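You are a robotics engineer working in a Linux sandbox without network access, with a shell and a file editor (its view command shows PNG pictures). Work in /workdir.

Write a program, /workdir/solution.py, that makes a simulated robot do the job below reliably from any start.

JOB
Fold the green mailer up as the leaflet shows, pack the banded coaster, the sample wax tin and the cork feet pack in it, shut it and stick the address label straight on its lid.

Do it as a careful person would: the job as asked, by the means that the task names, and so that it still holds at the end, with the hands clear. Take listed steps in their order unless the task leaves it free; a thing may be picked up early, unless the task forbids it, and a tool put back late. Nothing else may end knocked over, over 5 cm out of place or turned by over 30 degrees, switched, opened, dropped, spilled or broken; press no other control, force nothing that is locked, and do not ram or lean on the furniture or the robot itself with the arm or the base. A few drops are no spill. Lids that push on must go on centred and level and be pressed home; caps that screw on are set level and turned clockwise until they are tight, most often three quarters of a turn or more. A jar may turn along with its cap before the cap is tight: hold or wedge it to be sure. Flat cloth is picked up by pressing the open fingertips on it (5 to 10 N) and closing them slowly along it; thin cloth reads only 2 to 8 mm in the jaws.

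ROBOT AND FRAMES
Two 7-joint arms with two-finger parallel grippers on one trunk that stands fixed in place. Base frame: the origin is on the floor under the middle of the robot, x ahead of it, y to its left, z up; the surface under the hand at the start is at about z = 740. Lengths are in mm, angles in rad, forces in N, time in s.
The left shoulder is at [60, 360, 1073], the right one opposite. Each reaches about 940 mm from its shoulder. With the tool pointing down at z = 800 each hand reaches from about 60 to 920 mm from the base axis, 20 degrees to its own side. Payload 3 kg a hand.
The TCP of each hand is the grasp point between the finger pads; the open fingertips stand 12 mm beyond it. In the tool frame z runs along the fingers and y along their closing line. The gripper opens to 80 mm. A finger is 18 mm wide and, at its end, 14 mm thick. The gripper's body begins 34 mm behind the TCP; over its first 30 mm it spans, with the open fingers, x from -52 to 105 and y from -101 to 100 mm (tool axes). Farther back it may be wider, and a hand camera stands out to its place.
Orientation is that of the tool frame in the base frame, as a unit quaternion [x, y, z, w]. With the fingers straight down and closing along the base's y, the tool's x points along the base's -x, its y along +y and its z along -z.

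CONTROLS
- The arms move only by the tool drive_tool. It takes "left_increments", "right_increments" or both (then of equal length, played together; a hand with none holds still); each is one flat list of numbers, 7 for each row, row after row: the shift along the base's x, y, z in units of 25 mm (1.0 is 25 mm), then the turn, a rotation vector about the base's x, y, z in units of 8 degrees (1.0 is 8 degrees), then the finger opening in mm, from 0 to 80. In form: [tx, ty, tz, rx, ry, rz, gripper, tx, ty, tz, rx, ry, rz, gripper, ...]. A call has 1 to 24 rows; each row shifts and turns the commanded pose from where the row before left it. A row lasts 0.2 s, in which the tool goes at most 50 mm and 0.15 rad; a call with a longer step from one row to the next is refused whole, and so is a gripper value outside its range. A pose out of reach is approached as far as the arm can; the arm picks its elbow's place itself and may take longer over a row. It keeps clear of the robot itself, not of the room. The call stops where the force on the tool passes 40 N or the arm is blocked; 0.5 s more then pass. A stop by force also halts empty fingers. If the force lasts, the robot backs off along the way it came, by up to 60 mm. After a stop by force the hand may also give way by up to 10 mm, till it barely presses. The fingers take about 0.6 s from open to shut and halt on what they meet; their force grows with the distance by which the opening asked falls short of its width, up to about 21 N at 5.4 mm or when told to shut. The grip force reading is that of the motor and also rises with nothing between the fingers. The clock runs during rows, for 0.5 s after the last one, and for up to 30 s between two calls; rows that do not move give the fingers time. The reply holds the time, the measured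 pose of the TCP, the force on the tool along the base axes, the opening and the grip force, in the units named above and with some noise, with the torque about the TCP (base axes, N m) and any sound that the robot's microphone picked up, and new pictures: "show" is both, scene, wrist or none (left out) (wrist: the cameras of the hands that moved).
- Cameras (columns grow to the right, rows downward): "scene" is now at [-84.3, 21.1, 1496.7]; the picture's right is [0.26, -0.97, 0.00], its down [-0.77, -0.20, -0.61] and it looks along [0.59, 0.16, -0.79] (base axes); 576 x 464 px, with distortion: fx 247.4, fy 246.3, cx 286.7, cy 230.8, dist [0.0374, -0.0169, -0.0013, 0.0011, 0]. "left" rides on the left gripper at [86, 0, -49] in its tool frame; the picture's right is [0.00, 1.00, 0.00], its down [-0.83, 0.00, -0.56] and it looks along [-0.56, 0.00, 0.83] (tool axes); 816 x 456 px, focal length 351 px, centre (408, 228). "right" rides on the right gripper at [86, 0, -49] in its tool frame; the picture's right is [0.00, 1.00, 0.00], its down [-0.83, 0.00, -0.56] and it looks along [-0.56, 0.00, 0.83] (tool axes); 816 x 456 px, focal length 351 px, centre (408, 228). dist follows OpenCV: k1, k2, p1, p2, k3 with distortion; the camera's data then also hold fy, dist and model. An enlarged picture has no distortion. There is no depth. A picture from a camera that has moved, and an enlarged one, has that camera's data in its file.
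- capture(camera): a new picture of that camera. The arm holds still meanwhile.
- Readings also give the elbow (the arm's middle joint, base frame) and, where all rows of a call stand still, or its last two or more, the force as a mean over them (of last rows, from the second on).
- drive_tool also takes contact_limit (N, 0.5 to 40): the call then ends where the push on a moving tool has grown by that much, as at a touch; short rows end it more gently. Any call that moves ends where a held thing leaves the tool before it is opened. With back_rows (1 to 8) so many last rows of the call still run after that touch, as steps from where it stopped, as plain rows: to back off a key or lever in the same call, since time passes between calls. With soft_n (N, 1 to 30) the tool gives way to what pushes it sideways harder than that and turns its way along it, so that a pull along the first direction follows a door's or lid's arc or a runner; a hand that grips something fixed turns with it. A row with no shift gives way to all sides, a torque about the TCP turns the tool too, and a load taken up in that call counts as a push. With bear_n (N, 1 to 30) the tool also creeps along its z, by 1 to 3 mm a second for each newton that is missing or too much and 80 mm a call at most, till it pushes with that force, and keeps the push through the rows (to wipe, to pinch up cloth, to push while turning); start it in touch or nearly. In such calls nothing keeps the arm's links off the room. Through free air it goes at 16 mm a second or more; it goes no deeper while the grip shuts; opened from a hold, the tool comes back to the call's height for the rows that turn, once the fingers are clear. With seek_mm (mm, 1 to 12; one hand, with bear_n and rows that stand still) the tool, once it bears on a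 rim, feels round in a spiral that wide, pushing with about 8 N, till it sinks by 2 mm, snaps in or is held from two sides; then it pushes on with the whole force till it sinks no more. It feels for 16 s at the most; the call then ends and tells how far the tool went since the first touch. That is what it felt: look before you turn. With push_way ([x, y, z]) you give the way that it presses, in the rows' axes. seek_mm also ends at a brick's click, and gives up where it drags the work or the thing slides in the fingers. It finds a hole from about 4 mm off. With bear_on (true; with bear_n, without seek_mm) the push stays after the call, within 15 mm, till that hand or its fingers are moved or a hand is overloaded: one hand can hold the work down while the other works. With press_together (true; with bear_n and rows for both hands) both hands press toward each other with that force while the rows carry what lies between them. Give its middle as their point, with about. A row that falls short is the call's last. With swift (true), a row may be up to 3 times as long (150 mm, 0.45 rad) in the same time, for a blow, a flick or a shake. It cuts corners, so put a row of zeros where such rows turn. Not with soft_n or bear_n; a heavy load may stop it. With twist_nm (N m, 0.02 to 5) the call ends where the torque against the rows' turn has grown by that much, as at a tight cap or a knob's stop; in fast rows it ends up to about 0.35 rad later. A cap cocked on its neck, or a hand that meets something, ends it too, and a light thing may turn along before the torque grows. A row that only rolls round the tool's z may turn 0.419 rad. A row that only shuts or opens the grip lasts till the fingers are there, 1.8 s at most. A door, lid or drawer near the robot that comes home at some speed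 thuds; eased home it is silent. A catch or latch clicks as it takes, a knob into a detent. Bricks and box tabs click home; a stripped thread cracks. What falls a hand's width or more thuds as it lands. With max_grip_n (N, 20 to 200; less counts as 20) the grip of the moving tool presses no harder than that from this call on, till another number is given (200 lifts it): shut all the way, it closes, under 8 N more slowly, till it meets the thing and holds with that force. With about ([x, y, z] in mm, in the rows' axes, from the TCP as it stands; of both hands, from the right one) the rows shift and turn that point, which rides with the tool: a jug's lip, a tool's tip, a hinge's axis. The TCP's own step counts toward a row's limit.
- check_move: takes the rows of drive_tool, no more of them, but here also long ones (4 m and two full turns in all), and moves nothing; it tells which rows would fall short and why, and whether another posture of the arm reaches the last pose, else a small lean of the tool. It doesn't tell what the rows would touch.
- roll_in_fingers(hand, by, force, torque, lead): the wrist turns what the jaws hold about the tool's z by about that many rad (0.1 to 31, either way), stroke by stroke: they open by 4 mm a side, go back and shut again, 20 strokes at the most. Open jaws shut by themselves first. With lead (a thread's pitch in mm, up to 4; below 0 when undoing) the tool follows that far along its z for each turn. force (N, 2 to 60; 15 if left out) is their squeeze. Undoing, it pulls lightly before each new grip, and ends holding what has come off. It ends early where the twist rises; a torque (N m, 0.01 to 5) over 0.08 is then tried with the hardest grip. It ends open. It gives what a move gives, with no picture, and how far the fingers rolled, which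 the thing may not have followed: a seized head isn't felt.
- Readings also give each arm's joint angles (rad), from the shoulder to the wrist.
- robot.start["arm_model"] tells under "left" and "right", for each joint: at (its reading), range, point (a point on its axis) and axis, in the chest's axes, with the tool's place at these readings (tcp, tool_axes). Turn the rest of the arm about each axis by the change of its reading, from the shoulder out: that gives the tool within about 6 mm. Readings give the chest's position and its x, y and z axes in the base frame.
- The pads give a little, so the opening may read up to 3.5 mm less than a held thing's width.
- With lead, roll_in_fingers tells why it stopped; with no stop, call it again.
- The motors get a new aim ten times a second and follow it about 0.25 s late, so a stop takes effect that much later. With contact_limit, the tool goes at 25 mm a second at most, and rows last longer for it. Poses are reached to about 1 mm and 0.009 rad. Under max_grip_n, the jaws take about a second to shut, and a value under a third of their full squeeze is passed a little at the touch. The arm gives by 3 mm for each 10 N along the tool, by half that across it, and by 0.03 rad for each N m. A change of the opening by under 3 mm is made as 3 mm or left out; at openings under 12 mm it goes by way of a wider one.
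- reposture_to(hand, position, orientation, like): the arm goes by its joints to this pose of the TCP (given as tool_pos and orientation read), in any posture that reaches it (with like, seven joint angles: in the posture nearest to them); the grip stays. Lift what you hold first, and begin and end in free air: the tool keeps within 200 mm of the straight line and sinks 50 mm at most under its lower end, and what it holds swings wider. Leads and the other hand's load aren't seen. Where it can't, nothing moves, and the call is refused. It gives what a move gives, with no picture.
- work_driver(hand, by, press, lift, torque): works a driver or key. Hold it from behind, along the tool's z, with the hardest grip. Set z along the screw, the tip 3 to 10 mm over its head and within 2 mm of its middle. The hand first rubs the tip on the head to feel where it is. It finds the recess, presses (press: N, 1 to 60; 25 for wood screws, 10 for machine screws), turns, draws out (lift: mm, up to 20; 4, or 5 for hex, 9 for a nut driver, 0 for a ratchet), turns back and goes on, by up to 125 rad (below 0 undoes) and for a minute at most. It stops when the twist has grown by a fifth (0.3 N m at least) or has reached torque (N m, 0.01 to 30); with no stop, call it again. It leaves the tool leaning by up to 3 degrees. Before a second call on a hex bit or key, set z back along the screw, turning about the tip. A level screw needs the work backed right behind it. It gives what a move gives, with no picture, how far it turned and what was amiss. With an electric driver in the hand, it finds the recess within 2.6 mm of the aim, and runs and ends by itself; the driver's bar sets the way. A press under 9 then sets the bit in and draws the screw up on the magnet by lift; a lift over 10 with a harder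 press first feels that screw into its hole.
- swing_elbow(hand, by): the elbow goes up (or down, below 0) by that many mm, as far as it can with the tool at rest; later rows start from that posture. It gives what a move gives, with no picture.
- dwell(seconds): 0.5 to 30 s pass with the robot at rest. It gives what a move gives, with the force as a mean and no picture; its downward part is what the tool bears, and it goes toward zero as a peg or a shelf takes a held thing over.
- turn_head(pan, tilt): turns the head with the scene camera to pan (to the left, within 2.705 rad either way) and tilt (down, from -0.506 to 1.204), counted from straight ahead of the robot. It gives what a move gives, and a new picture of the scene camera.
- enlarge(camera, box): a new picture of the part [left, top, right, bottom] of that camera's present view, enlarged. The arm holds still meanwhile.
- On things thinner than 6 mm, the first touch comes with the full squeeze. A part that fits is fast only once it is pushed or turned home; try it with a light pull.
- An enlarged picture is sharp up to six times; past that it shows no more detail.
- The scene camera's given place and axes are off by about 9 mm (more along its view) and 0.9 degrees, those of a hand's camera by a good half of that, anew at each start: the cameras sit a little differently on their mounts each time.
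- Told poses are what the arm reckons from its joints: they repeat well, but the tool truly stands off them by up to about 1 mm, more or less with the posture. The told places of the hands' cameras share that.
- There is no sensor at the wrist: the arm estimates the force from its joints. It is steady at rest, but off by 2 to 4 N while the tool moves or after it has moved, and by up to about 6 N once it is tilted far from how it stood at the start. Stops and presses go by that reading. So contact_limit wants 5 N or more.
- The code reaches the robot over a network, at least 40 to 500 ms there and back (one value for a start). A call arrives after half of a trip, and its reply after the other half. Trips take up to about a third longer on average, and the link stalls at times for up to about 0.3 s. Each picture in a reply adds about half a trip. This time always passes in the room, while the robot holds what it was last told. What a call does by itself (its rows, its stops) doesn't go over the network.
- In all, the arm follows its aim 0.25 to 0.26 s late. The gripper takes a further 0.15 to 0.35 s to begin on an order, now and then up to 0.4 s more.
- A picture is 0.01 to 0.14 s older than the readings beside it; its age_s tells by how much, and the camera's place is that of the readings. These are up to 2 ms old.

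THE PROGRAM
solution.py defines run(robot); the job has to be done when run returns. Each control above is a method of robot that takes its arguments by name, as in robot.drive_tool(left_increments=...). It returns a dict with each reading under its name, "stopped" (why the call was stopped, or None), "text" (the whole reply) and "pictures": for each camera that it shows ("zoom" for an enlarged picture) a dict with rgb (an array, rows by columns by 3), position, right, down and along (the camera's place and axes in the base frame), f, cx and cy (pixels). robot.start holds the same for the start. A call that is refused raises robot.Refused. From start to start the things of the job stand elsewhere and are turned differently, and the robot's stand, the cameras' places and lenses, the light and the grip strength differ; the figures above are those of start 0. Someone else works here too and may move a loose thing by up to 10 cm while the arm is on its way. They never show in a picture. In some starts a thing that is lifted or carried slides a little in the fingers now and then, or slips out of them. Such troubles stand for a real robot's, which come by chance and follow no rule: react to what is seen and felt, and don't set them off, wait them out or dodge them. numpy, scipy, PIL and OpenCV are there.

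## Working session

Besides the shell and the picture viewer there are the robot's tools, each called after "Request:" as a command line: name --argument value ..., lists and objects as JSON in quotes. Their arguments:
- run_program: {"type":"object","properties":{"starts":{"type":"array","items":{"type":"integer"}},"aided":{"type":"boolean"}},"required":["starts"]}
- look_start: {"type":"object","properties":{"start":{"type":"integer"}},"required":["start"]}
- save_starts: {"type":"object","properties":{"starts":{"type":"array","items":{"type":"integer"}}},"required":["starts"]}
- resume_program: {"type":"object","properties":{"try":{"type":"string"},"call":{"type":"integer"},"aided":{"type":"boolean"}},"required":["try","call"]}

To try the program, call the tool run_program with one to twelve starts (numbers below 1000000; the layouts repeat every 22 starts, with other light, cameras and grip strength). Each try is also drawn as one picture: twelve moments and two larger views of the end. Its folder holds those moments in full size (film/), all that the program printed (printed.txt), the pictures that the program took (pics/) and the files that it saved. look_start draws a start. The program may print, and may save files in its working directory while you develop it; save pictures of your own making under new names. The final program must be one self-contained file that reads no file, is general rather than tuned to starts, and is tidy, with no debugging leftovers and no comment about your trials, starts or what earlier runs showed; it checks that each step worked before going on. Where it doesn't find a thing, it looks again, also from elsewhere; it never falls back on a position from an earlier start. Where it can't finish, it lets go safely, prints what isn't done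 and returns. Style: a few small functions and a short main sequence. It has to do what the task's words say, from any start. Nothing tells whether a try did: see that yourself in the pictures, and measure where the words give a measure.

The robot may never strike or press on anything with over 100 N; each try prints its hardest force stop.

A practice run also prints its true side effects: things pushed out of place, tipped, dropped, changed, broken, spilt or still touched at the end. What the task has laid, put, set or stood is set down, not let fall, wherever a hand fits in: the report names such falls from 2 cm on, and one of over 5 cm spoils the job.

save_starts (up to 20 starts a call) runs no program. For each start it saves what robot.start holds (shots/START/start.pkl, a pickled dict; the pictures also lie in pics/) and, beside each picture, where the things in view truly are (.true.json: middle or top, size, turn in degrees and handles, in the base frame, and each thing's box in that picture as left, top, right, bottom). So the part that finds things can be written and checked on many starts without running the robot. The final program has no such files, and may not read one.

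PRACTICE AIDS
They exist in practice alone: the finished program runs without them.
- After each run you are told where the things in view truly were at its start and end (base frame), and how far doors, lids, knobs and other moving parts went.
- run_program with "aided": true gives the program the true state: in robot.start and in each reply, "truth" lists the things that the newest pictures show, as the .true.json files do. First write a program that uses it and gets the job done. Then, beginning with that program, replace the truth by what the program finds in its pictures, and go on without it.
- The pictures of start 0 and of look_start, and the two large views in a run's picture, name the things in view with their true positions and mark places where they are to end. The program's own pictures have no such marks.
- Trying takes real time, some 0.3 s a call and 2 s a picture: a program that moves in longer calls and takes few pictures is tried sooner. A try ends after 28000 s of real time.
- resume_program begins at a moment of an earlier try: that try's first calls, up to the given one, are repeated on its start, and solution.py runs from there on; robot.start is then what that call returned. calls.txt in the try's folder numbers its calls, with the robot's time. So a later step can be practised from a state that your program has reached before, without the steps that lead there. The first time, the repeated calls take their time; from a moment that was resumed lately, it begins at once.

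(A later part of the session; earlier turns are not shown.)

Request:
run_program --starts '[182,178,181,132,200,201,202,203]' --aided true

```text
start 182: the program ran to its end; ended at 297 s after 170 calls; force stops 1, the hardest at 40 N; side effects: pk box front is still touched; picture: runs/151_start182/film.png
truly, at the start (base frame, mm): green mailer middle [411.0, 77.0, 741.0], turned -110.0 degrees; banded coaster middle [440.0, 392.0, 791.0], turned 0.0 degrees; green mailer inside top [414.0, 76.0, 743.0], turned -110.0 degrees; sample wax tin middle [311.0, 281.0, 748.0], turned 62.0 degrees; cork feet pack middle [729.0, 258.0, 748.0], turned -16.0 degrees; address label middle [445.0, -345.0, 815.0], turned -95.0 degrees; coaster stand middle [440.0, 392.0, 748.0], turned -77.0 degrees; green mailer left inner wall middle [483.0, 275.0, 741.0], turned to 0.0 degrees (shut 90.0, open 0.0); green mailer right lid wing middle [553.0, -99.0, 741.0], turned to 0.0 degrees (shut 90.0, open 0.0); green mailer left wall top middle [470.0, 241.0, 741.0], turned to 0.0 degrees (shut 90.0, open 0.0); green mailer tuck flap middle [679.0, -21.0, 741.0], turned to -0.0 degrees (shut 90.0, open 0.0); green mailer lid middle [592.0, 11.0, 741.0], turned to -0.0 degrees (shut 90.0, open 0.0); green mailer left outer wall middle [458.0, 206.0, 741.0], turned to 0.0 degrees (shut 90.0, open 0.0); green mailer right back ear middle [457.0, -77.0, 741.0], turned to 0.0 degrees (shut 90.0, open 0.0); mailer leaflet middle [665.0, -352.0, 873.0], turned -87.0 degrees; green mailer left front ear middle [364.0, 231.0, 741.0], turned to -0.0 degrees (shut 90.0, open 0.0)
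truly, at the end (base frame, mm): green mailer middle [445.0, -28.0, 744.0], turned -94.0 degrees; banded coaster middle [440.0, 392.0, 791.0], turned 0.0 degrees; green mailer inside top [449.0, -28.0, 745.0], turned -94.0 degrees; sample wax tin middle [311.0, 281.0, 748.0], turned 62.0 degrees; cork feet pack middle [729.0, 258.0, 748.0], turned -16.0 degrees; address label middle [445.0, -345.0, 815.0], turned -95.0 degrees; green mailer front wall middle [376.0, -23.0, 779.0], turned to 79.1 degrees (shut 90.0, open 0.0); green mailer right front ear middle [367.0, -151.0, 778.0], turned to -0.0 degrees (shut 90.0, open 0.0); green mailer right outer wall middle [435.0, -165.0, 744.0], turned to 0.3 degrees (shut 90.0, open 0.0); green mailer left front ear middle [385.0, 105.0, 778.0], turned to -0.0 degrees (shut 90.0, open 0.0); green mailer back wall middle [525.0, -34.0, 771.0], turned to 62.5 degrees (shut 90.0, open 0.0); green mailer right back ear middle [515.0, -162.0, 770.0], turned to 0.1 degrees (shut 90.0, open 0.0); green mailer left outer wall middle [455.0, 109.0, 744.0], turned to 0.4 degrees (shut 90.0, open 0.0); green mailer lid middle [573.0, -37.0, 854.0], turned to -0.7 degrees (shut 90.0, open 0.0); green mailer left wall top middle [457.0, 145.0, 744.0], turned to -0.1 degrees (shut 90.0, open 0.0); green mailer left back ear middle [534.0, 95.0, 770.0], turned to 0.1 degrees (shut 90.0, open 0.0)
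truly, parts that move: green mailer left inner wall turns from 90 (shut) to 0 (open) degrees: 0 at the start, 0 to 0 on the way, -0 at the end; green mailer right lid wing turns from 90 (shut) to 0 (open) degrees: 0 at the start, 0 to 0.2 on the way, 0.2 at the end; green mailer left wall top turns from 90 (shut) to 0 (open) degrees: 0 at the start, -0.1 to 0 on the way, -0.1 at the end; green mailer tuck flap turns from 90 (shut) to 0 (open) degrees: -0 at the start, -0 to 0.7 on the way, 0.6 at the end; green mailer lid turns from 90 (shut) to 0 (open) degrees: -0 at the start, -1.8 to 0.5 on the way, -0.7 at the end; green mailer left outer wall turns from 90 (shut) to 0 (open) degrees: 0 at the start, -0.1 to 1.4 on the way, 0.4 at the end; green mailer right back ear turns from 90 (shut) to 0 (open) degrees: 0 at the start, 0 to 0.1 on the way, 0.1 at the end; green mailer left front ear turns from 90 (shut) to 0 (open) degrees: -0 at the start, -0 to -0 on the way, -0 at the end

start 178: the program ran to its end; ended at 782 s after 360 calls; force stops 1, the hardest at 41 N; side effects: none; picture: runs/151_start178/film.png
truly, at the start (base frame, mm): green mailer middle [491.0, 54.0, 741.0], turned -98.0 degrees; banded coaster middle [525.0, 348.0, 791.0], turned -90.0 degrees; green mailer inside top [495.0, 53.0, 743.0], turned -98.0 degrees; sample wax tin middle [662.0, 256.0, 748.0], turned -100.0 degrees; cork feet pack middle [572.0, 501.0, 748.0], turned 42.0 degrees; address label middle [445.0, -299.0, 815.0], turned -97.0 degrees; green mailer right outer wall middle [471.0, -82.0, 741.0], turned to 0.0 degrees (shut 90.0, open 0.0); green mailer right wall top middle [466.0, -118.0, 741.0], turned to 0.0 degrees (shut 90.0,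 open 0.0); green mailer right back ear middle [568.0, -87.0, 741.0], turned to 0.0 degrees (shut 90.0, open 0.0); green mailer right inner wall middle [461.0, -154.0, 741.0], turned to 0.0 degrees (shut 90.0, open 0.0); coaster stand middle [525.0, 348.0, 748.0], turned -113.0 degrees; green mailer left inner wall middle [520.0, 262.0, 741.0], turned to 0.0 degrees (shut 90.0, open 0.0); label feeder middle [471.0, -302.0, 777.0], turned -97.0 degrees; green mailer right front ear middle [377.0, -60.0, 741.0], turned to -0.0 degrees (shut 90.0, open 0.0); green mailer left wall top middle [515.0, 226.0, 741.0], turned to 0.0 degrees (shut 90.0, open 0.0); green mailer right lid wing middle [667.0, -89.0, 741.0], turned to 0.0 degrees (shut 90.0, open 0.0)
truly, at the end (base frame, mm): green mailer middle [467.0, 9.0, 741.0], turned -90.0 degrees; banded coaster middle [525.0, 348.0, 791.0], turned -90.0 degrees; green mailer inside top [471.0, 9.0, 743.0], turned -90.0 degrees; sample wax tin middle [662.0, 256.0, 748.0], turned -100.0 degrees; cork feet pack middle [572.0, 501.0, 748.0], turned 42.0 degrees; address label middle [445.0, -299.0, 815.0], turned -97.0 degrees; green mailer front wall middle [389.0, 9.0, 772.0], turned to 66.2 degrees (shut 90.0, open 0.0); green mailer right front ear middle [389.0, -120.0, 771.0], turned to -0.0 degrees (shut 90.0, open 0.0); green mailer right outer wall middle [466.0, -128.0, 742.0], turned to 0.1 degrees (shut 90.0, open 0.0); green mailer back wall middle [546.0, 9.0, 772.0], turned to 63.6 degrees (shut 90.0, open 0.0); green mailer left front ear middle [390.0, 138.0, 771.0], turned to -0.0 degrees (shut 90.0, open 0.0); green mailer right wall top middle [466.0, -165.0, 742.0], turned to -0.0 degrees (shut 90.0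, open 0.0); green mailer right back ear middle [545.0, -120.0, 770.0], turned to 0.0 degrees (shut 90.0, open 0.0); green mailer left outer wall middle [467.0, 146.0, 742.0], turned to 0.0 degrees (shut 90.0, open 0.0); green mailer right inner wall middle [466.0, -201.0, 742.0], turned to -0.0 degrees (shut 90.0, open 0.0); green mailer lid middle [589.0, 9.0, 857.0], turned to -0.8 degrees (shut 90.0, open 0.0)
truly, parts that move: green mailer right outer wall turns from 90 (shut) to 0 (open) degrees: 0 at the start, -2.5 to 1.1 on the way, 0.1 at the end; green mailer right wall top turns from 90 (shut) to 0 (open) degrees: 0 at the start, -0.1 to 0 on the way, -0 at the end; green mailer right back ear turns from 90 (shut) to 0 (open) degrees: 0 at the start, 0 to 0.2 on the way, 0 at the end; green mailer right inner wall turns from 90 (shut) to 0 (open) degrees: 0 at the start, 0 to 0 on the way, -0 at the end; green mailer left inner wall turns from 90 (shut) to 0 (open) degrees: 0 at the start, 0 to 0 on the way, -0 at the end; green mailer right front ear turns from 90 (shut) to 0 (open) degrees: -0 at the start, -0 to -0 on the way, -0 at the end; green mailer left wall top turns from 90 (shut) to 0 (open) degrees: 0 at the start, 0 to 0 on the way, -0 at the end; green mailer right lid wing turns from 90 (shut) to 0 (open) degrees: 0 at the start, 0 to 0.2 on the way, 0.2 at the end

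start 181: the program ran to its end; ended at 531 s after 305 calls; force stops 0; side effects: none; picture: runs/151_start181/film.png
truly, at the start (base frame, mm): green mailer middle [527.0, -107.0, 741.0], turned -69.0 degrees; banded coaster middle [553.0, 321.0, 791.0], turned -90.0 degrees; green mailer inside top [531.0, -106.0, 743.0], turned -69.0 degrees; sample wax tin middle [553.0, 146.0, 748.0], turned 117.0 degrees; cork feet pack middle [635.0, 195.0, 748.0], turned -90.0 degrees; address label middle [499.0, -471.0, 815.0], turned -102.0 degrees; coaster stand middle [553.0, 321.0, 748.0], turned -91.0 degrees; green mailer right inner wall middle [604.0, -303.0, 741.0], turned to 0.0 degrees (shut 90.0, open 0.0); green mailer right wall top middle [591.0, -269.0, 741.0], turned to 0.0 degrees (shut 90.0, open 0.0); label feeder middle [525.0, -476.0, 777.0], turned -102.0 degrees; green mailer right outer wall middle [578.0, -235.0, 741.0], turned to 0.0 degrees (shut 90.0, open 0.0); green mailer left inner wall middle [450.0, 88.0, 741.0], turned to 0.0 degrees (shut 90.0, open 0.0); green mailer right front ear middle [485.0, -262.0, 741.0], turned to -0.0 degrees (shut 90.0, open 0.0); mailer leaflet middle [782.0, -448.0, 873.0], turned -90.0 degrees; green mailer left wall top middle [464.0, 55.0, 741.0], turned to 0.0 degrees (shut 90.0, open 0.0); green mailer left back ear middle [570.0, 48.0, 741.0], turned to 0.0 degrees (shut 90.0, open 0.0)
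truly, at the end (base frame, mm): green mailer middle [465.0, -107.0, 741.0], turned -87.0 degrees; banded coaster middle [553.0, 321.0, 791.0], turned -90.0 degrees; green mailer inside top [469.0, -107.0, 743.0], turned -87.0 degrees; sample wax tin middle [561.0, 144.0, 748.0], turned 116.0 degrees; cork feet pack middle [635.0, 195.0, 748.0], turned -90.0 degrees; address label middle [499.0, -471.0, 815.0], turned -102.0 degrees; green mailer front wall middle [387.0, -111.0, 772.0], turned to 65.6 degrees (shut 90.0, open 0.0); green mailer right front ear middle [394.0, -239.0, 771.0], turned to -0.0 degrees (shut 90.0, open 0.0); green mailer left front ear middle [382.0, 18.0, 771.0], turned to -0.0 degrees (shut 90.0, open 0.0); green mailer right outer wall middle [472.0, -244.0, 742.0], turned to 0.0 degrees (shut 90.0, open 0.0); green mailer back wall middle [545.0, -103.0, 771.0], turned to 62.6 degrees (shut 90.0, open 0.0); green mailer left outer wall middle [459.0, 30.0, 742.0], turned to 0.0 degrees (shut 90.0, open 0.0); green mailer right wall top middle [473.0, -281.0, 742.0], turned to -0.0 degrees (shut 90.0, open 0.0); green mailer right back ear middle [550.0, -232.0, 770.0], turned to -0.0 degrees (shut 90.0, open 0.0); green mailer left wall top middle [457.0, 67.0, 742.0], turned to -0.0 degrees (shut 90.0, open 0.0); green mailer left back ear middle [538.0, 25.0, 770.0], turned to 0.1 degrees (shut 90.0, open 0.0)
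truly, parts that move: green mailer right inner wall turns from 90 (shut) to 0 (open) degrees: 0 at the start, 0 to 0 on the way, -0 at the end; green mailer right wall top turns from 90 (shut) to 0 (open) degrees: 0 at the start, 0 to 0 on the way, -0 at the end; green mailer right outer wall turns from 90 (shut) to 0 (open) degrees: 0 at the start, -2 to 1.2 on the way, 0 at the end; green mailer left inner wall turns from 90 (shut) to 0 (open) degrees: 0 at the start, 0 to 0 on the way, -0 at the end; green mailer right front ear turns from 90 (shut) to 0 (open) degrees: -0 at the start, -0 to -0 on the way, -0 at the end; green mailer left wall top turns from 90 (shut) to 0 (open) degrees: 0 at the start, 0 to 0 on the way, -0 at the end; green mailer left back ear turns from 90 (shut) to 0 (open) degrees: 0 at the start, 0 to 0.2 on the way, 0.1 at the end; green mailer right back ear turns from 90 (shut) to 0 (open) degrees: 0 at the start, 0 to 0.1 on the way, -0 at the end

start 132: the program ran to its end; ended at 571 s after 310 calls; force stops 2, the hardest at 40 N; side effects: none; picture: runs/151_start132/film.png
truly, at the start (base frame, mm): green mailer middle [469.0, 180.0, 741.0], turned -64.0 degrees; banded coaster middle [320.0, 432.0, 791.0], turned -90.0 degrees; green mailer inside top [472.0, 182.0, 743.0], turned -64.0 degrees; sample wax tin middle [639.0, 539.0, 748.0], turned -21.0 degrees; cork feet pack middle [426.0, 490.0, 748.0], turned -139.0 degrees; address label middle [408.0, -210.0, 815.0], turned -100.0 degrees; coaster stand middle [320.0, 432.0, 748.0], turned -54.0 degrees; green mailer right front ear middle [440.0, 22.0, 741.0], turned to -0.0 degrees (shut 90.0, open 0.0); green mailer right outer wall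 middle [530.0, 57.0, 741.0], turned to 0.0 degrees (shut 90.0, open 0.0); green mailer right wall top middle [546.0, 24.0, 741.0], turned to 0.0 degrees (shut 90.0, open 0.0); green mailer right inner wall middle [562.0, -8.0, 741.0], turned to 0.0 degrees (shut 90.0, open 0.0); green mailer left inner wall middle [376.0, 368.0, 741.0], turned to 0.0 degrees (shut 90.0, open 0.0); green mailer front wall middle [382.0, 137.0, 741.0], turned to 0.0 degrees (shut 90.0, open 0.0); green mailer right back ear middle [612.0, 107.0, 741.0], turned to 0.0 degrees (shut 90.0, open 0.0); green mailer left wall top middle [392.0, 336.0, 741.0], turned to 0.0 degrees (shut 90.0, open 0.0); green mailer left back ear middle [498.0, 338.0, 741.0], turned to 0.0 degrees (shut 90.0, open 0.0)
truly, at the end (base frame, mm): green mailer middle [462.0, 92.0, 741.0], turned -100.0 degrees; banded coaster middle [320.0, 432.0, 791.0], turned -90.0 degrees; green mailer inside top [466.0, 91.0, 743.0], turned -100.0 degrees; sample wax tin middle [639.0, 539.0, 748.0], turned -21.0 degrees; cork feet pack middle [426.0, 490.0, 748.0], turned -139.0 degrees; address label middle [408.0, -210.0, 815.0], turned -100.0 degrees; green mailer front wall middle [384.0, 105.0, 771.0], turned to 64.3 degrees (shut 90.0, open 0.0); green mailer right front ear middle [362.0, -22.0, 771.0], turned to -0.1 degrees (shut 90.0, open 0.0); green mailer right outer wall middle [438.0, -43.0, 742.0], turned to 0.1 degrees (shut 90.0, open 0.0); green mailer left front ear middle [407.0, 232.0, 771.0], turned to -0.1 degrees (shut 90.0, open 0.0); green mailer back wall middle [541.0, 78.0, 771.0], turned to 60.1 degrees (shut 90.0, open 0.0); green mailer right wall top middle [431.0, -80.0, 742.0], turned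 to -0.1 degrees (shut 90.0, open 0.0); green mailer right back ear middle [518.0, -49.0, 769.0], turned to 0.1 degrees (shut 90.0, open 0.0); green mailer left outer wall middle [485.0, 227.0, 742.0], turned to 0.0 degrees (shut 90.0, open 0.0); green mailer right inner wall middle [425.0, -115.0, 742.0], turned to -0.0 degrees (shut 90.0, open 0.0); green mailer lid middle [589.0, 69.0, 853.0], turned to -0.7 degrees (shut 90.0, open 0.0)
truly, parts that move: green mailer right front ear turns from 90 (shut) to 0 (open) degrees: -0 at the start, -0.1 to -0 on the way, -0.1 at the end; green mailer right outer wall turns from 90 (shut) to 0 (open) degrees: 0 at the start, -0.1 to 1.4 on the way, 0.1 at the end; green mailer right wall top turns from 90 (shut) to 0 (open) degrees: 0 at the start, -0.1 to 0 on the way, -0.1 at the end; green mailer right inner wall turns from 90 (shut) to 0 (open) degrees: 0 at the start, 0 to 0 on the way, -0 at the end; green mailer left inner wall turns from 90 (shut) to 0 (open) degrees: 0 at the start, 0 to 0 on the way, -0 at the end; green mailer front wall turns from 90 (shut) to 0 (open) degrees: 0 at the start, -18.6 to 115.4 on the way, 64.3 at the end; green mailer right back ear turns from 90 (shut) to 0 (open) degrees: 0 at the start, 0 to 0.1 on the way, 0.1 at the end; green mailer left wall top turns from 90 (shut) to 0 (open) degrees: 0 at the start, 0 to 0 on the way, -0 at the end

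start 200: the program ran to its end; ended at 273 s after 166 calls; force stops 0; side effects: pk box front is still touched; picture: runs/151_start200/film.png
truly, at the start (base frame, mm): green mailer middle [491.0, 54.0, 741.0], turned -98.0 degrees; banded coaster middle [525.0, 348.0, 791.0], turned -90.0 degrees; green mailer inside top [495.0, 53.0, 743.0], turned -98.0 degrees; sample wax tin middle [662.0, 256.0, 748.0], turned -100.0 degrees; cork feet pack middle [572.0, 501.0, 748.0], turned 42.0 degrees; address label middle [445.0, -299.0, 815.0], turned -97.0 degrees; coaster stand middle [525.0, 348.0, 748.0], turned -113.0 degrees; green mailer left inner wall middle [520.0, 262.0, 741.0], turned to 0.0 degrees (shut 90.0, open 0.0); green mailer right outer wall middle [471.0, -82.0, 741.0], turned to 0.0 degrees (shut 90.0, open 0.0); green mailer right wall top middle [466.0, -118.0, 741.0], turned to 0.0 degrees (shut 90.0, open 0.0); green mailer left wall top middle [515.0, 226.0, 741.0], turned to 0.0 degrees (shut 90.0, open 0.0); green mailer right inner wall middle [461.0, -154.0, 741.0], turned to 0.0 degrees (shut 90.0, open 0.0); green mailer right back ear middle [568.0, -87.0, 741.0], turned to 0.0 degrees (shut 90.0, open 0.0); green mailer left front ear middle [414.0, 195.0, 741.0], turned to -0.0 degrees (shut 90.0, open 0.0); green mailer right front ear middle [377.0, -60.0, 741.0], turned to -0.0 degrees (shut 90.0, open 0.0); green mailer left outer wall middle [510.0, 189.0, 741.0], turned to 0.0 degrees (shut 90.0, open 0.0)
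truly, at the end (base frame, mm): green mailer middle [500.0, 17.0, 744.0], turned -90.0 degrees; banded coaster middle [525.0, 348.0, 791.0], turned -90.0 degrees; green mailer inside top [504.0, 17.0, 745.0], turned -90.0 degrees; sample wax tin middle [662.0, 256.0, 748.0], turned -100.0 degrees; cork feet pack middle [572.0, 501.0, 748.0], turned 42.0 degrees; address label middle [445.0, -299.0, 815.0], turned -97.0 degrees; green mailer front wall middle [431.0, 17.0, 779.0], turned to 78.0 degrees (shut 90.0, open 0.0); green mailer right front ear middle [431.0, -111.0, 778.0], turned to -0.1 degrees (shut 90.0, open 0.0); green mailer right outer wall middle [500.0, -120.0, 744.0], turned to 0.2 degrees (shut 90.0, open 0.0); green mailer right wall top middle [500.0, -157.0, 744.0], turned to -0.0 degrees (shut 90.0, open 0.0); green mailer left front ear middle [431.0, 146.0, 778.0], turned to -0.0 degrees (shut 90.0, open 0.0); green mailer back wall middle [581.0, 17.0, 771.0], turned to 61.6 degrees (shut 90.0, open 0.0); green mailer right inner wall middle [500.0, -193.0, 744.0], turned to 0.0 degrees (shut 90.0, open 0.0); green mailer right back ear middle [581.0, -111.0, 769.0], turned to 0.1 degrees (shut 90.0, open 0.0); green mailer left outer wall middle [500.0, 154.0, 744.0], turned to 0.1 degrees (shut 90.0, open 0.0); green mailer lid middle [631.0, 17.0, 852.0], turned to -1.0 degrees (shut 90.0, open 0.0)
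truly, parts that move: green mailer left inner wall turns from 90 (shut) to 0 (open) degrees: 0 at the start, 0 to 0 on the way, -0 at the end; green mailer right outer wall turns from 90 (shut) to 0 (open) degrees: 0 at the start, -0.8 to 1.6 on the way, 0.2 at the end; green mailer right wall top turns from 90 (shut) to 0 (open) degrees: 0 at the start, -0.1 to 0 on the way, -0 at the end; green mailer left wall top turns from 90 (shut) to 0 (open) degrees: 0 at the start, 0 to 0 on the way, -0 at the end; green mailer right inner wall turns from 90 (shut) to 0 (open) degrees: 0 at the start, 0 to 0 on the way, 0 at the end; green mailer right back ear turns from 90 (shut) to 0 (open) degrees: 0 at the start, 0 to 0.1 on the way, 0.1 at the end; green mailer left front ear turns from 90 (shut) to 0 (open) degrees: -0 at the start, -0 to -0 on the way, -0 at the end; green mailer right front ear turns from 90 (shut) to 0 (open) degrees: -0 at the start, -0.1 to -0 on the way, -0.1 at the end

start 201: the program ran to its end; ended at 520 s after 306 calls; force stops 1, the hardest at 40 N; side effects: none; picture: runs/151_start201/film.png
truly, at the start (base frame, mm): green mailer middle [497.0, -46.0, 741.0], turned -65.0 degrees; banded coaster middle [435.0, 243.0, 791.0], turned -90.0 degrees; green mailer inside top [500.0, -44.0, 743.0], turned -65.0 degrees; sample wax tin middle [462.0, 342.0, 748.0], turned -66.0 degrees; cork feet pack middle [631.0, 312.0, 748.0], turned -113.0 degrees; address label middle [555.0, -417.0, 815.0], turned -112.0 degrees; green mailer right front ear middle [465.0, -204.0, 741.0], turned to -0.0 degrees (shut 90.0, open 0.0); green mailer right wall top middle [571.0, -203.0, 741.0], turned to 0.0 degrees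 (shut 90.0, open 0.0); green mailer right outer wall middle [555.0, -170.0, 741.0], turned to 0.0 degrees (shut 90.0, open 0.0); green mailer right inner wall middle [587.0, -236.0, 741.0], turned to 0.0 degrees (shut 90.0, open 0.0); coaster stand middle [435.0, 243.0, 748.0], turned -110.0 degrees; green mailer front wall middle [409.0, -88.0, 741.0], turned to 0.0 degrees (shut 90.0, open 0.0); green mailer right back ear middle [639.0, -121.0, 741.0], turned to 0.0 degrees (shut 90.0, open 0.0); label feeder middle [579.0, -427.0, 777.0], turned -112.0 degrees; green mailer left back ear middle [529.0, 111.0, 741.0], turned to 0.0 degrees (shut 90.0, open 0.0); green mailer left inner wall middle [407.0, 144.0, 741.0], turned to 0.0 degrees (shut 90.0, open 0.0)
truly, at the end (base frame, mm): green mailer middle [501.0, -109.0, 741.0], turned -90.0 degrees; banded coaster middle [435.0, 243.0, 791.0], turned -90.0 degrees; green mailer inside top [505.0, -109.0, 743.0], turned -90.0 degrees; sample wax tin middle [462.0, 342.0, 748.0], turned -66.0 degrees; cork feet pack middle [631.0, 312.0, 748.0], turned -113.0 degrees; address label middle [555.0, -417.0, 815.0], turned -112.0 degrees; green mailer front wall middle [424.0, -109.0, 772.0], turned to 66.7 degrees (shut 90.0, open 0.0); green mailer right front ear middle [424.0, -238.0, 771.0], turned to -0.0 degrees (shut 90.0, open 0.0); green mailer right outer wall middle [500.0, -246.0, 742.0], turned to 0.2 degrees (shut 90.0, open 0.0); green mailer back wall middle [581.0, -110.0, 772.0], turned to 63.1 degrees (shut 90.0, open 0.0); green mailer left front ear middle [425.0, 20.0, 771.0], turned to -0.0 degrees (shut 90.0, open 0.0); green mailer right back ear middle [579.0, -239.0, 770.0], turned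 to 0.0 degrees (shut 90.0, open 0.0); green mailer left outer wall middle [502.0, 28.0, 742.0], turned to 0.0 degrees (shut 90.0, open 0.0); green mailer lid middle [625.0, -110.0, 856.0], turned to -0.9 degrees (shut 90.0, open 0.0); green mailer left back ear middle [581.0, 19.0, 770.0], turned to 0.1 degrees (shut 90.0, open 0.0); green mailer left wall top middle [502.0, 64.0, 742.0], turned to -0.0 degrees (shut 90.0, open 0.0)
truly, parts that move: green mailer right front ear turns from 90 (shut) to 0 (open) degrees: -0 at the start, -0 to -0 on the way, -0 at the end; green mailer right wall top turns from 90 (shut) to 0 (open) degrees: 0 at the start, -0.1 to 0.1 on the way, -0 at the end; green mailer right outer wall turns from 90 (shut) to 0 (open) degrees: 0 at the start, -2.4 to 1.3 on the way, 0.2 at the end; green mailer right inner wall turns from 90 (shut) to 0 (open) degrees: 0 at the start, -0.1 to 0 on the way, -0 at the end; green mailer front wall turns from 90 (shut) to 0 (open) degrees: 0 at the start, -26.6 to 121.1 on the way, 66.7 at the end; green mailer right back ear turns from 90 (shut) to 0 (open) degrees: 0 at the start, 0 to 0.1 on the way, 0 at the end; green mailer left back ear turns from 90 (shut) to 0 (open) degrees: 0 at the start, 0 to 0.1 on the way, 0.1 at the end; green mailer left inner wall turns from 90 (shut) to 0 (open) degrees: 0 at the start, 0 to 0 on the way, -0 at the end

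start 202: the program ran to its end; ended at 599 s after 303 calls; force stops 0; side effects: none; picture: runs/151_start202/film.png
truly, at the start (base frame, mm): green mailer middle [387.0, 52.0, 741.0], turned -81.0 degrees; banded coaster middle [392.0, 387.0, 791.0], turned -90.0 degrees; green mailer inside top [391.0, 52.0, 743.0], turned -81.0 degrees; sample wax tin middle [553.0, 413.0, 748.0], turned 11.0 degrees; cork feet pack middle [515.0, 297.0, 748.0], turned 0.0 degrees; address label middle [443.0, -344.0, 815.0], turned -120.0 degrees; coaster stand middle [392.0, 387.0, 748.0], turned -64.0 degrees; green mailer right lid wing middle [598.0, -33.0, 741.0], turned to 0.0 degrees (shut 90.0, open 0.0); green mailer left inner wall middle [354.0, 259.0, 741.0], turned to 0.0 degrees (shut 90.0, open 0.0); green mailer left wall top middle [359.0, 223.0, 741.0], turned to 0.0 degrees (shut 90.0, open 0.0); green mailer tuck flap middle [669.0, 97.0, 741.0], turned to -0.0 degrees (shut 90.0, open 0.0); green mailer lid middle [578.0, 83.0, 741.0], turned to -0.0 degrees (shut 90.0, open 0.0); green mailer right back ear middle [503.0, -60.0, 741.0], turned to 0.0 degrees (shut 90.0, open 0.0); green mailer left outer wall middle [365.0, 187.0, 741.0], turned to 0.0 degrees (shut 90.0, open 0.0); green mailer left back ear middle [462.0, 194.0, 741.0], turned to 0.0 degrees (shut 90.0, open 0.0); green mailer back wall middle [484.0, 67.0, 741.0], turned to -0.0 degrees (shut 90.0, open 0.0)
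truly, at the end (base frame, mm): green mailer middle [432.0, -33.0, 741.0], turned -92.0 degrees; banded coaster middle [392.0, 387.0, 791.0], turned -90.0 degrees; green mailer inside top [436.0, -33.0, 743.0], turned -92.0 degrees; sample wax tin middle [553.0, 413.0, 748.0], turned 11.0 degrees; cork feet pack middle [515.0, 297.0, 748.0], turned 0.0 degrees; address label middle [443.0, -344.0, 815.0], turned -120.0 degrees; green mailer front wall middle [354.0, -31.0, 772.0], turned to 65.1 degrees (shut 90.0, open 0.0); green mailer right front ear middle [350.0, -159.0, 771.0], turned to -0.0 degrees (shut 90.0, open 0.0); green mailer right outer wall middle [428.0, -170.0, 742.0], turned to 0.1 degrees (shut 90.0, open 0.0); green mailer left front ear middle [359.0, 98.0, 771.0], turned to -0.0 degrees (shut 90.0, open 0.0); green mailer back wall middle [511.0, -36.0, 772.0], turned to 63.6 degrees (shut 90.0, open 0.0); green mailer right wall top middle [426.0, -207.0, 742.0], turned to -0.0 degrees (shut 90.0, open 0.0); green mailer left outer wall middle [437.0, 104.0, 742.0], turned to 0.0 degrees (shut 90.0, open 0.0); green mailer right back ear middle [506.0, -165.0, 770.0], turned to -0.0 degrees (shut 90.0, open 0.0); green mailer right inner wall middle [425.0, -243.0, 742.0], turned to -0.0 degrees (shut 90.0, open 0.0); green mailer lid middle [555.0, -37.0, 857.0], turned to -0.8 degrees (shut 90.0, open 0.0)
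truly, parts that move: green mailer right lid wing turns from 90 (shut) to 0 (open) degrees: 0 at the start, 0 to 0.2 on the way, 0.2 at the end; green mailer left inner wall turns from 90 (shut) to 0 (open) degrees: 0 at the start, 0 to 0 on the way, -0 at the end; green mailer left wall top turns from 90 (shut) to 0 (open) degrees: 0 at the start, 0 to 0 on the way, -0 at the end; green mailer tuck flap turns from 90 (shut) to 0 (open) degrees: -0 at the start, -0 to 0.6 on the way, 0.6 at the end; green mailer lid turns from 90 (shut) to 0 (open) degrees: -0 at the start, -1.5 to 10.7 on the way, -0.8 at the end; green mailer right back ear turns from 90 (shut) to 0 (open) degrees: 0 at the start, 0 to 0.1 on the way, -0 at the end; green mailer left outer wall turns from 90 (shut) to 0 (open) degrees: 0 at the start, 0 to 1.2 on the way, 0 at the end; green mailer left back ear turns from 90 (shut) to 0 (open) degrees: 0 at the start, 0 to 0.1 on the way, 0.1 at the end

start 203: the program ran to its end; ended at 556 s after 310 calls; force stops 0; side effects: none; picture: runs/151_start203/film.png
truly, at the start (base frame, mm): green mailer middle [527.0, -107.0, 741.0], turned -69.0 degrees; banded coaster middle [553.0, 321.0, 791.0], turned -90.0 degrees; green mailer inside top [531.0, -106.0, 743.0], turned -69.0 degrees; sample wax tin middle [553.0, 146.0, 748.0], turned 117.0 degrees; cork feet pack middle [635.0, 195.0, 748.0], turned -90.0 degrees; address label middle [499.0, -471.0, 815.0], turned -102.0 degrees; coaster stand middle [553.0, 321.0, 748.0], turned -91.0 degrees; green mailer left lid wing middle [665.0, 73.0, 741.0], turned to 0.0 degrees (shut 90.0, open 0.0); green mailer right inner wall middle [604.0, -303.0, 741.0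], turned to 0.0 degrees (shut 90.0, open 0.0); mailer leaflet middle [782.0, -448.0, 873.0], turned -90.0 degrees; green mailer right wall top middle [591.0, -269.0, 741.0], turned to 0.0 degrees (shut 90.0, open 0.0); label feeder middle [525.0, -476.0, 777.0], turned -102.0 degrees; green mailer right outer wall middle [578.0, -235.0, 741.0], turned to 0.0 degrees (shut 90.0, open 0.0); green mailer left back ear middle [570.0, 48.0, 741.0], turned to 0.0 degrees (shut 90.0, open 0.0); green mailer right front ear middle [485.0, -262.0, 741.0], turned to -0.0 degrees (shut 90.0, open 0.0); green mailer right back ear middle [664.0, -192.0, 741.0], turned to 0.0 degrees (shut 90.0, open 0.0)
truly, at the end (base frame, mm): green mailer middle [463.0, -100.0, 741.0], turned -86.0 degrees; banded coaster middle [553.0, 321.0, 791.0], turned -90.0 degrees; green mailer inside top [467.0, -99.0, 743.0], turned -86.0 degrees; sample wax tin middle [564.0, 144.0, 748.0], turned 115.0 degrees; cork feet pack middle [635.0, 195.0, 748.0], turned -90.0 degrees; address label middle [499.0, -471.0, 815.0], turned -102.0 degrees; green mailer front wall middle [385.0, -105.0, 772.0], turned to 65.8 degrees (shut 90.0, open 0.0); green mailer right front ear middle [394.0, -233.0, 771.0], turned to -0.0 degrees (shut 90.0, open 0.0); green mailer right outer wall middle [472.0, -236.0, 742.0], turned to 0.0 degrees (shut 90.0, open 0.0); green mailer left front ear middle [377.0, 24.0, 771.0], turned to -0.0 degrees (shut 90.0, open 0.0); green mailer back wall middle [542.0, -95.0, 772.0], turned to 63.6 degrees (shut 90.0, open 0.0); green mailer right wall top middle [474.0, -273.0, 742.0], turned to -0.0 degrees (shut 90.0, open 0.0); green mailer left outer wall middle [454.0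, 37.0, 742.0], turned to 0.0 degrees (shut 90.0, open 0.0); green mailer right back ear middle [549.0, -223.0, 770.0], turned to -0.0 degrees (shut 90.0, open 0.0); green mailer right inner wall middle [476.0, -309.0, 742.0], turned to -0.0 degrees (shut 90.0, open 0.0); green mailer lid middle [585.0, -92.0, 857.0], turned to -0.9 degrees (shut 90.0, open 0.0)
truly, parts that move: green mailer left lid wing turns from 90 (shut) to 0 (open) degrees: 0 at the start, 0 to 0.5 on the way, 0.5 at the end; green mailer right inner wall turns from 90 (shut) to 0 (open) degrees: 0 at the start, 0 to 0 on the way, -0 at the end; green mailer right wall top turns from 90 (shut) to 0 (open) degrees: 0 at the start, 0 to 0 on the way, -0 at the end; green mailer right outer wall turns from 90 (shut) to 0 (open) degrees: 0 at the start, -1.5 to 1.3 on the way, 0 at the end; green mailer left back ear turns from 90 (shut) to 0 (open) degrees: 0 at the start, 0 to 0.3 on the way, 0.3 at the end; green mailer right front ear turns from 90 (shut) to 0 (open) degrees: -0 at the start, -0 to -0 on the way, -0 at the end; green mailer right back ear turns from 90 (shut) to 0 (open) degrees: 0 at the start, 0 to 0.1 on the way, -0 at the end; green mailer right lid wing turns from 90 (shut) to 0 (open) degrees: 0 at the start, 0 to 0.2 on the way, 0.2 at the end
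```

```bash
cd /workdir; grep -h TRIAL runs/151*/log.txt | awk '{k=$3" "$4; n[k]++; w[k]+=$5; if(!(k in m)||$5<m[k])m[k]=$5} END{for(k in n) print k,n[k],w[k]/n[k],m[k]}' | sort; grep -E 'JOLT|STUCK|SNAG' runs/151*/log.txt | cut -c1-190 | head -40; for d in runs/151*; do grep TRIAL $d/log.txt | tail -1 | cut -c1-160; done
```

```text
A ok 146 2.59726 2.0
B JOLT 3 2.86667 2.2
B ok 143 2.5993 2.1
C JOLT 1 2.6 2.6
C ok 143 2.80839 2.5
runs/151_start132/log.txt:TRIAL 10 B JOLT 4.0 [-0. -1.  1.] 1.9 | BW=60.4 FW=64.3 | [466, 105, 741] -100.0 0 L [ 1  0 -2] 0.0 R [1 1 1] 49.9
runs/151_start132/log.txt:TRIAL 38 C JOLT 2.6 [-1.  0.  1.] 2.8 | BW=59.7 FW=64.3 | [464, 91, 741] -98.0 0 L [-1  0  0] 0.0 R [0 0 0] 49.7
runs/151_start178/log.txt:SNAG 90 a move was stopped: stopped in row 20 (right hand): the force on the tool passed its limit at 41 N (the readings are from after the stop); the commanded pos
runs/151_start182/log.txt:TRIAL 19 B JOLT 2.2 [-1.  1.  4.] 2.3 | BW=62.5 FW=79.1 | [445, -28, 744] -94.0 2 L [0 0 0] 0.0 R [-1 -1  1] 50.2 STUCK
runs/151_start200/log.txt:TRIAL 19 B ok 2.3 [ 2.  2. -1.] 1.8 | BW=61.6 FW=78 | [500, 17, 744] -90.0 2 L [1 0 1] 0.0 R [-2  1 -1] 50.2 STUCK
runs/151_start201/log.txt:TRIAL 64 B JOLT 2.4 [-1. -1. -1.] 2.1 | BW=62.5 FW=66.7 | [494, -107, 741] -89.0 0 L [ 0 -1  0] 0.0 R [ 0 -1 -2] 49.6
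TRIAL 65 C ok 2.9 [-1. -1.  6.] 3.7 | BW=60.1 FW=64.3 | [462, 92, 741] -100.0 0 L [ 1  1 -2] 0.0 R [ 0 -1  1] 50.4
TRIAL 65 C ok 2.9 [2. 0. 3.] 3.8 | BW=63.6 FW=66.2 | [467, 9, 741] -90.0 0 L [-1  1  0] 0.0 R [0 1 0] 49.9
TRIAL 65 C ok 2.9 [ 1. -1.  6.] 3.1 | BW=62.6 FW=65.6 | [465, -107, 741] -87.0 0 L [ 0 -1  0] 0.0 R [0 0 1] 49.8
TRIAL 19 B JOLT 2.2 [-1.  1.  4.] 2.3 | BW=62.5 FW=79.1 | [445, -28, 744] -94.0 2 L [0 0 0] 0.0 R [-1 -1  1] 50.2 STUCK
TRIAL 19 B ok 2.3 [ 2.  2. -1.] 1.8 | BW=61.6 FW=78 | [500, 17, 744] -90.0 2 L [1 0 1] 0.0 R [-2  1 -1] 50.2 STUCK
TRIAL 65 C ok 2.6 [ 1. -0.  3.] 2.8 | BW=63.1 FW=66.7 | [501, -109, 741] -90.0 0 L [ 0 -1  0] 0.0 R [0 1 0] 49.6
TRIAL 65 C ok 2.7 [0. 0. 2.] 3.6 | BW=63.6 FW=65.1 | [432, -33, 741] -92.0 0 L [-1  1  0] 0.0 R [ 2 -1  2] 49.7
TRIAL 65 C ok 3.0 [-0. -1.  7.] 3.8 | BW=63.6 FW=65.8 | [463, -100, 741] -86.0 0 L [ 1 -1  0] 0.0 R [-1 -2  1] 49.7
```

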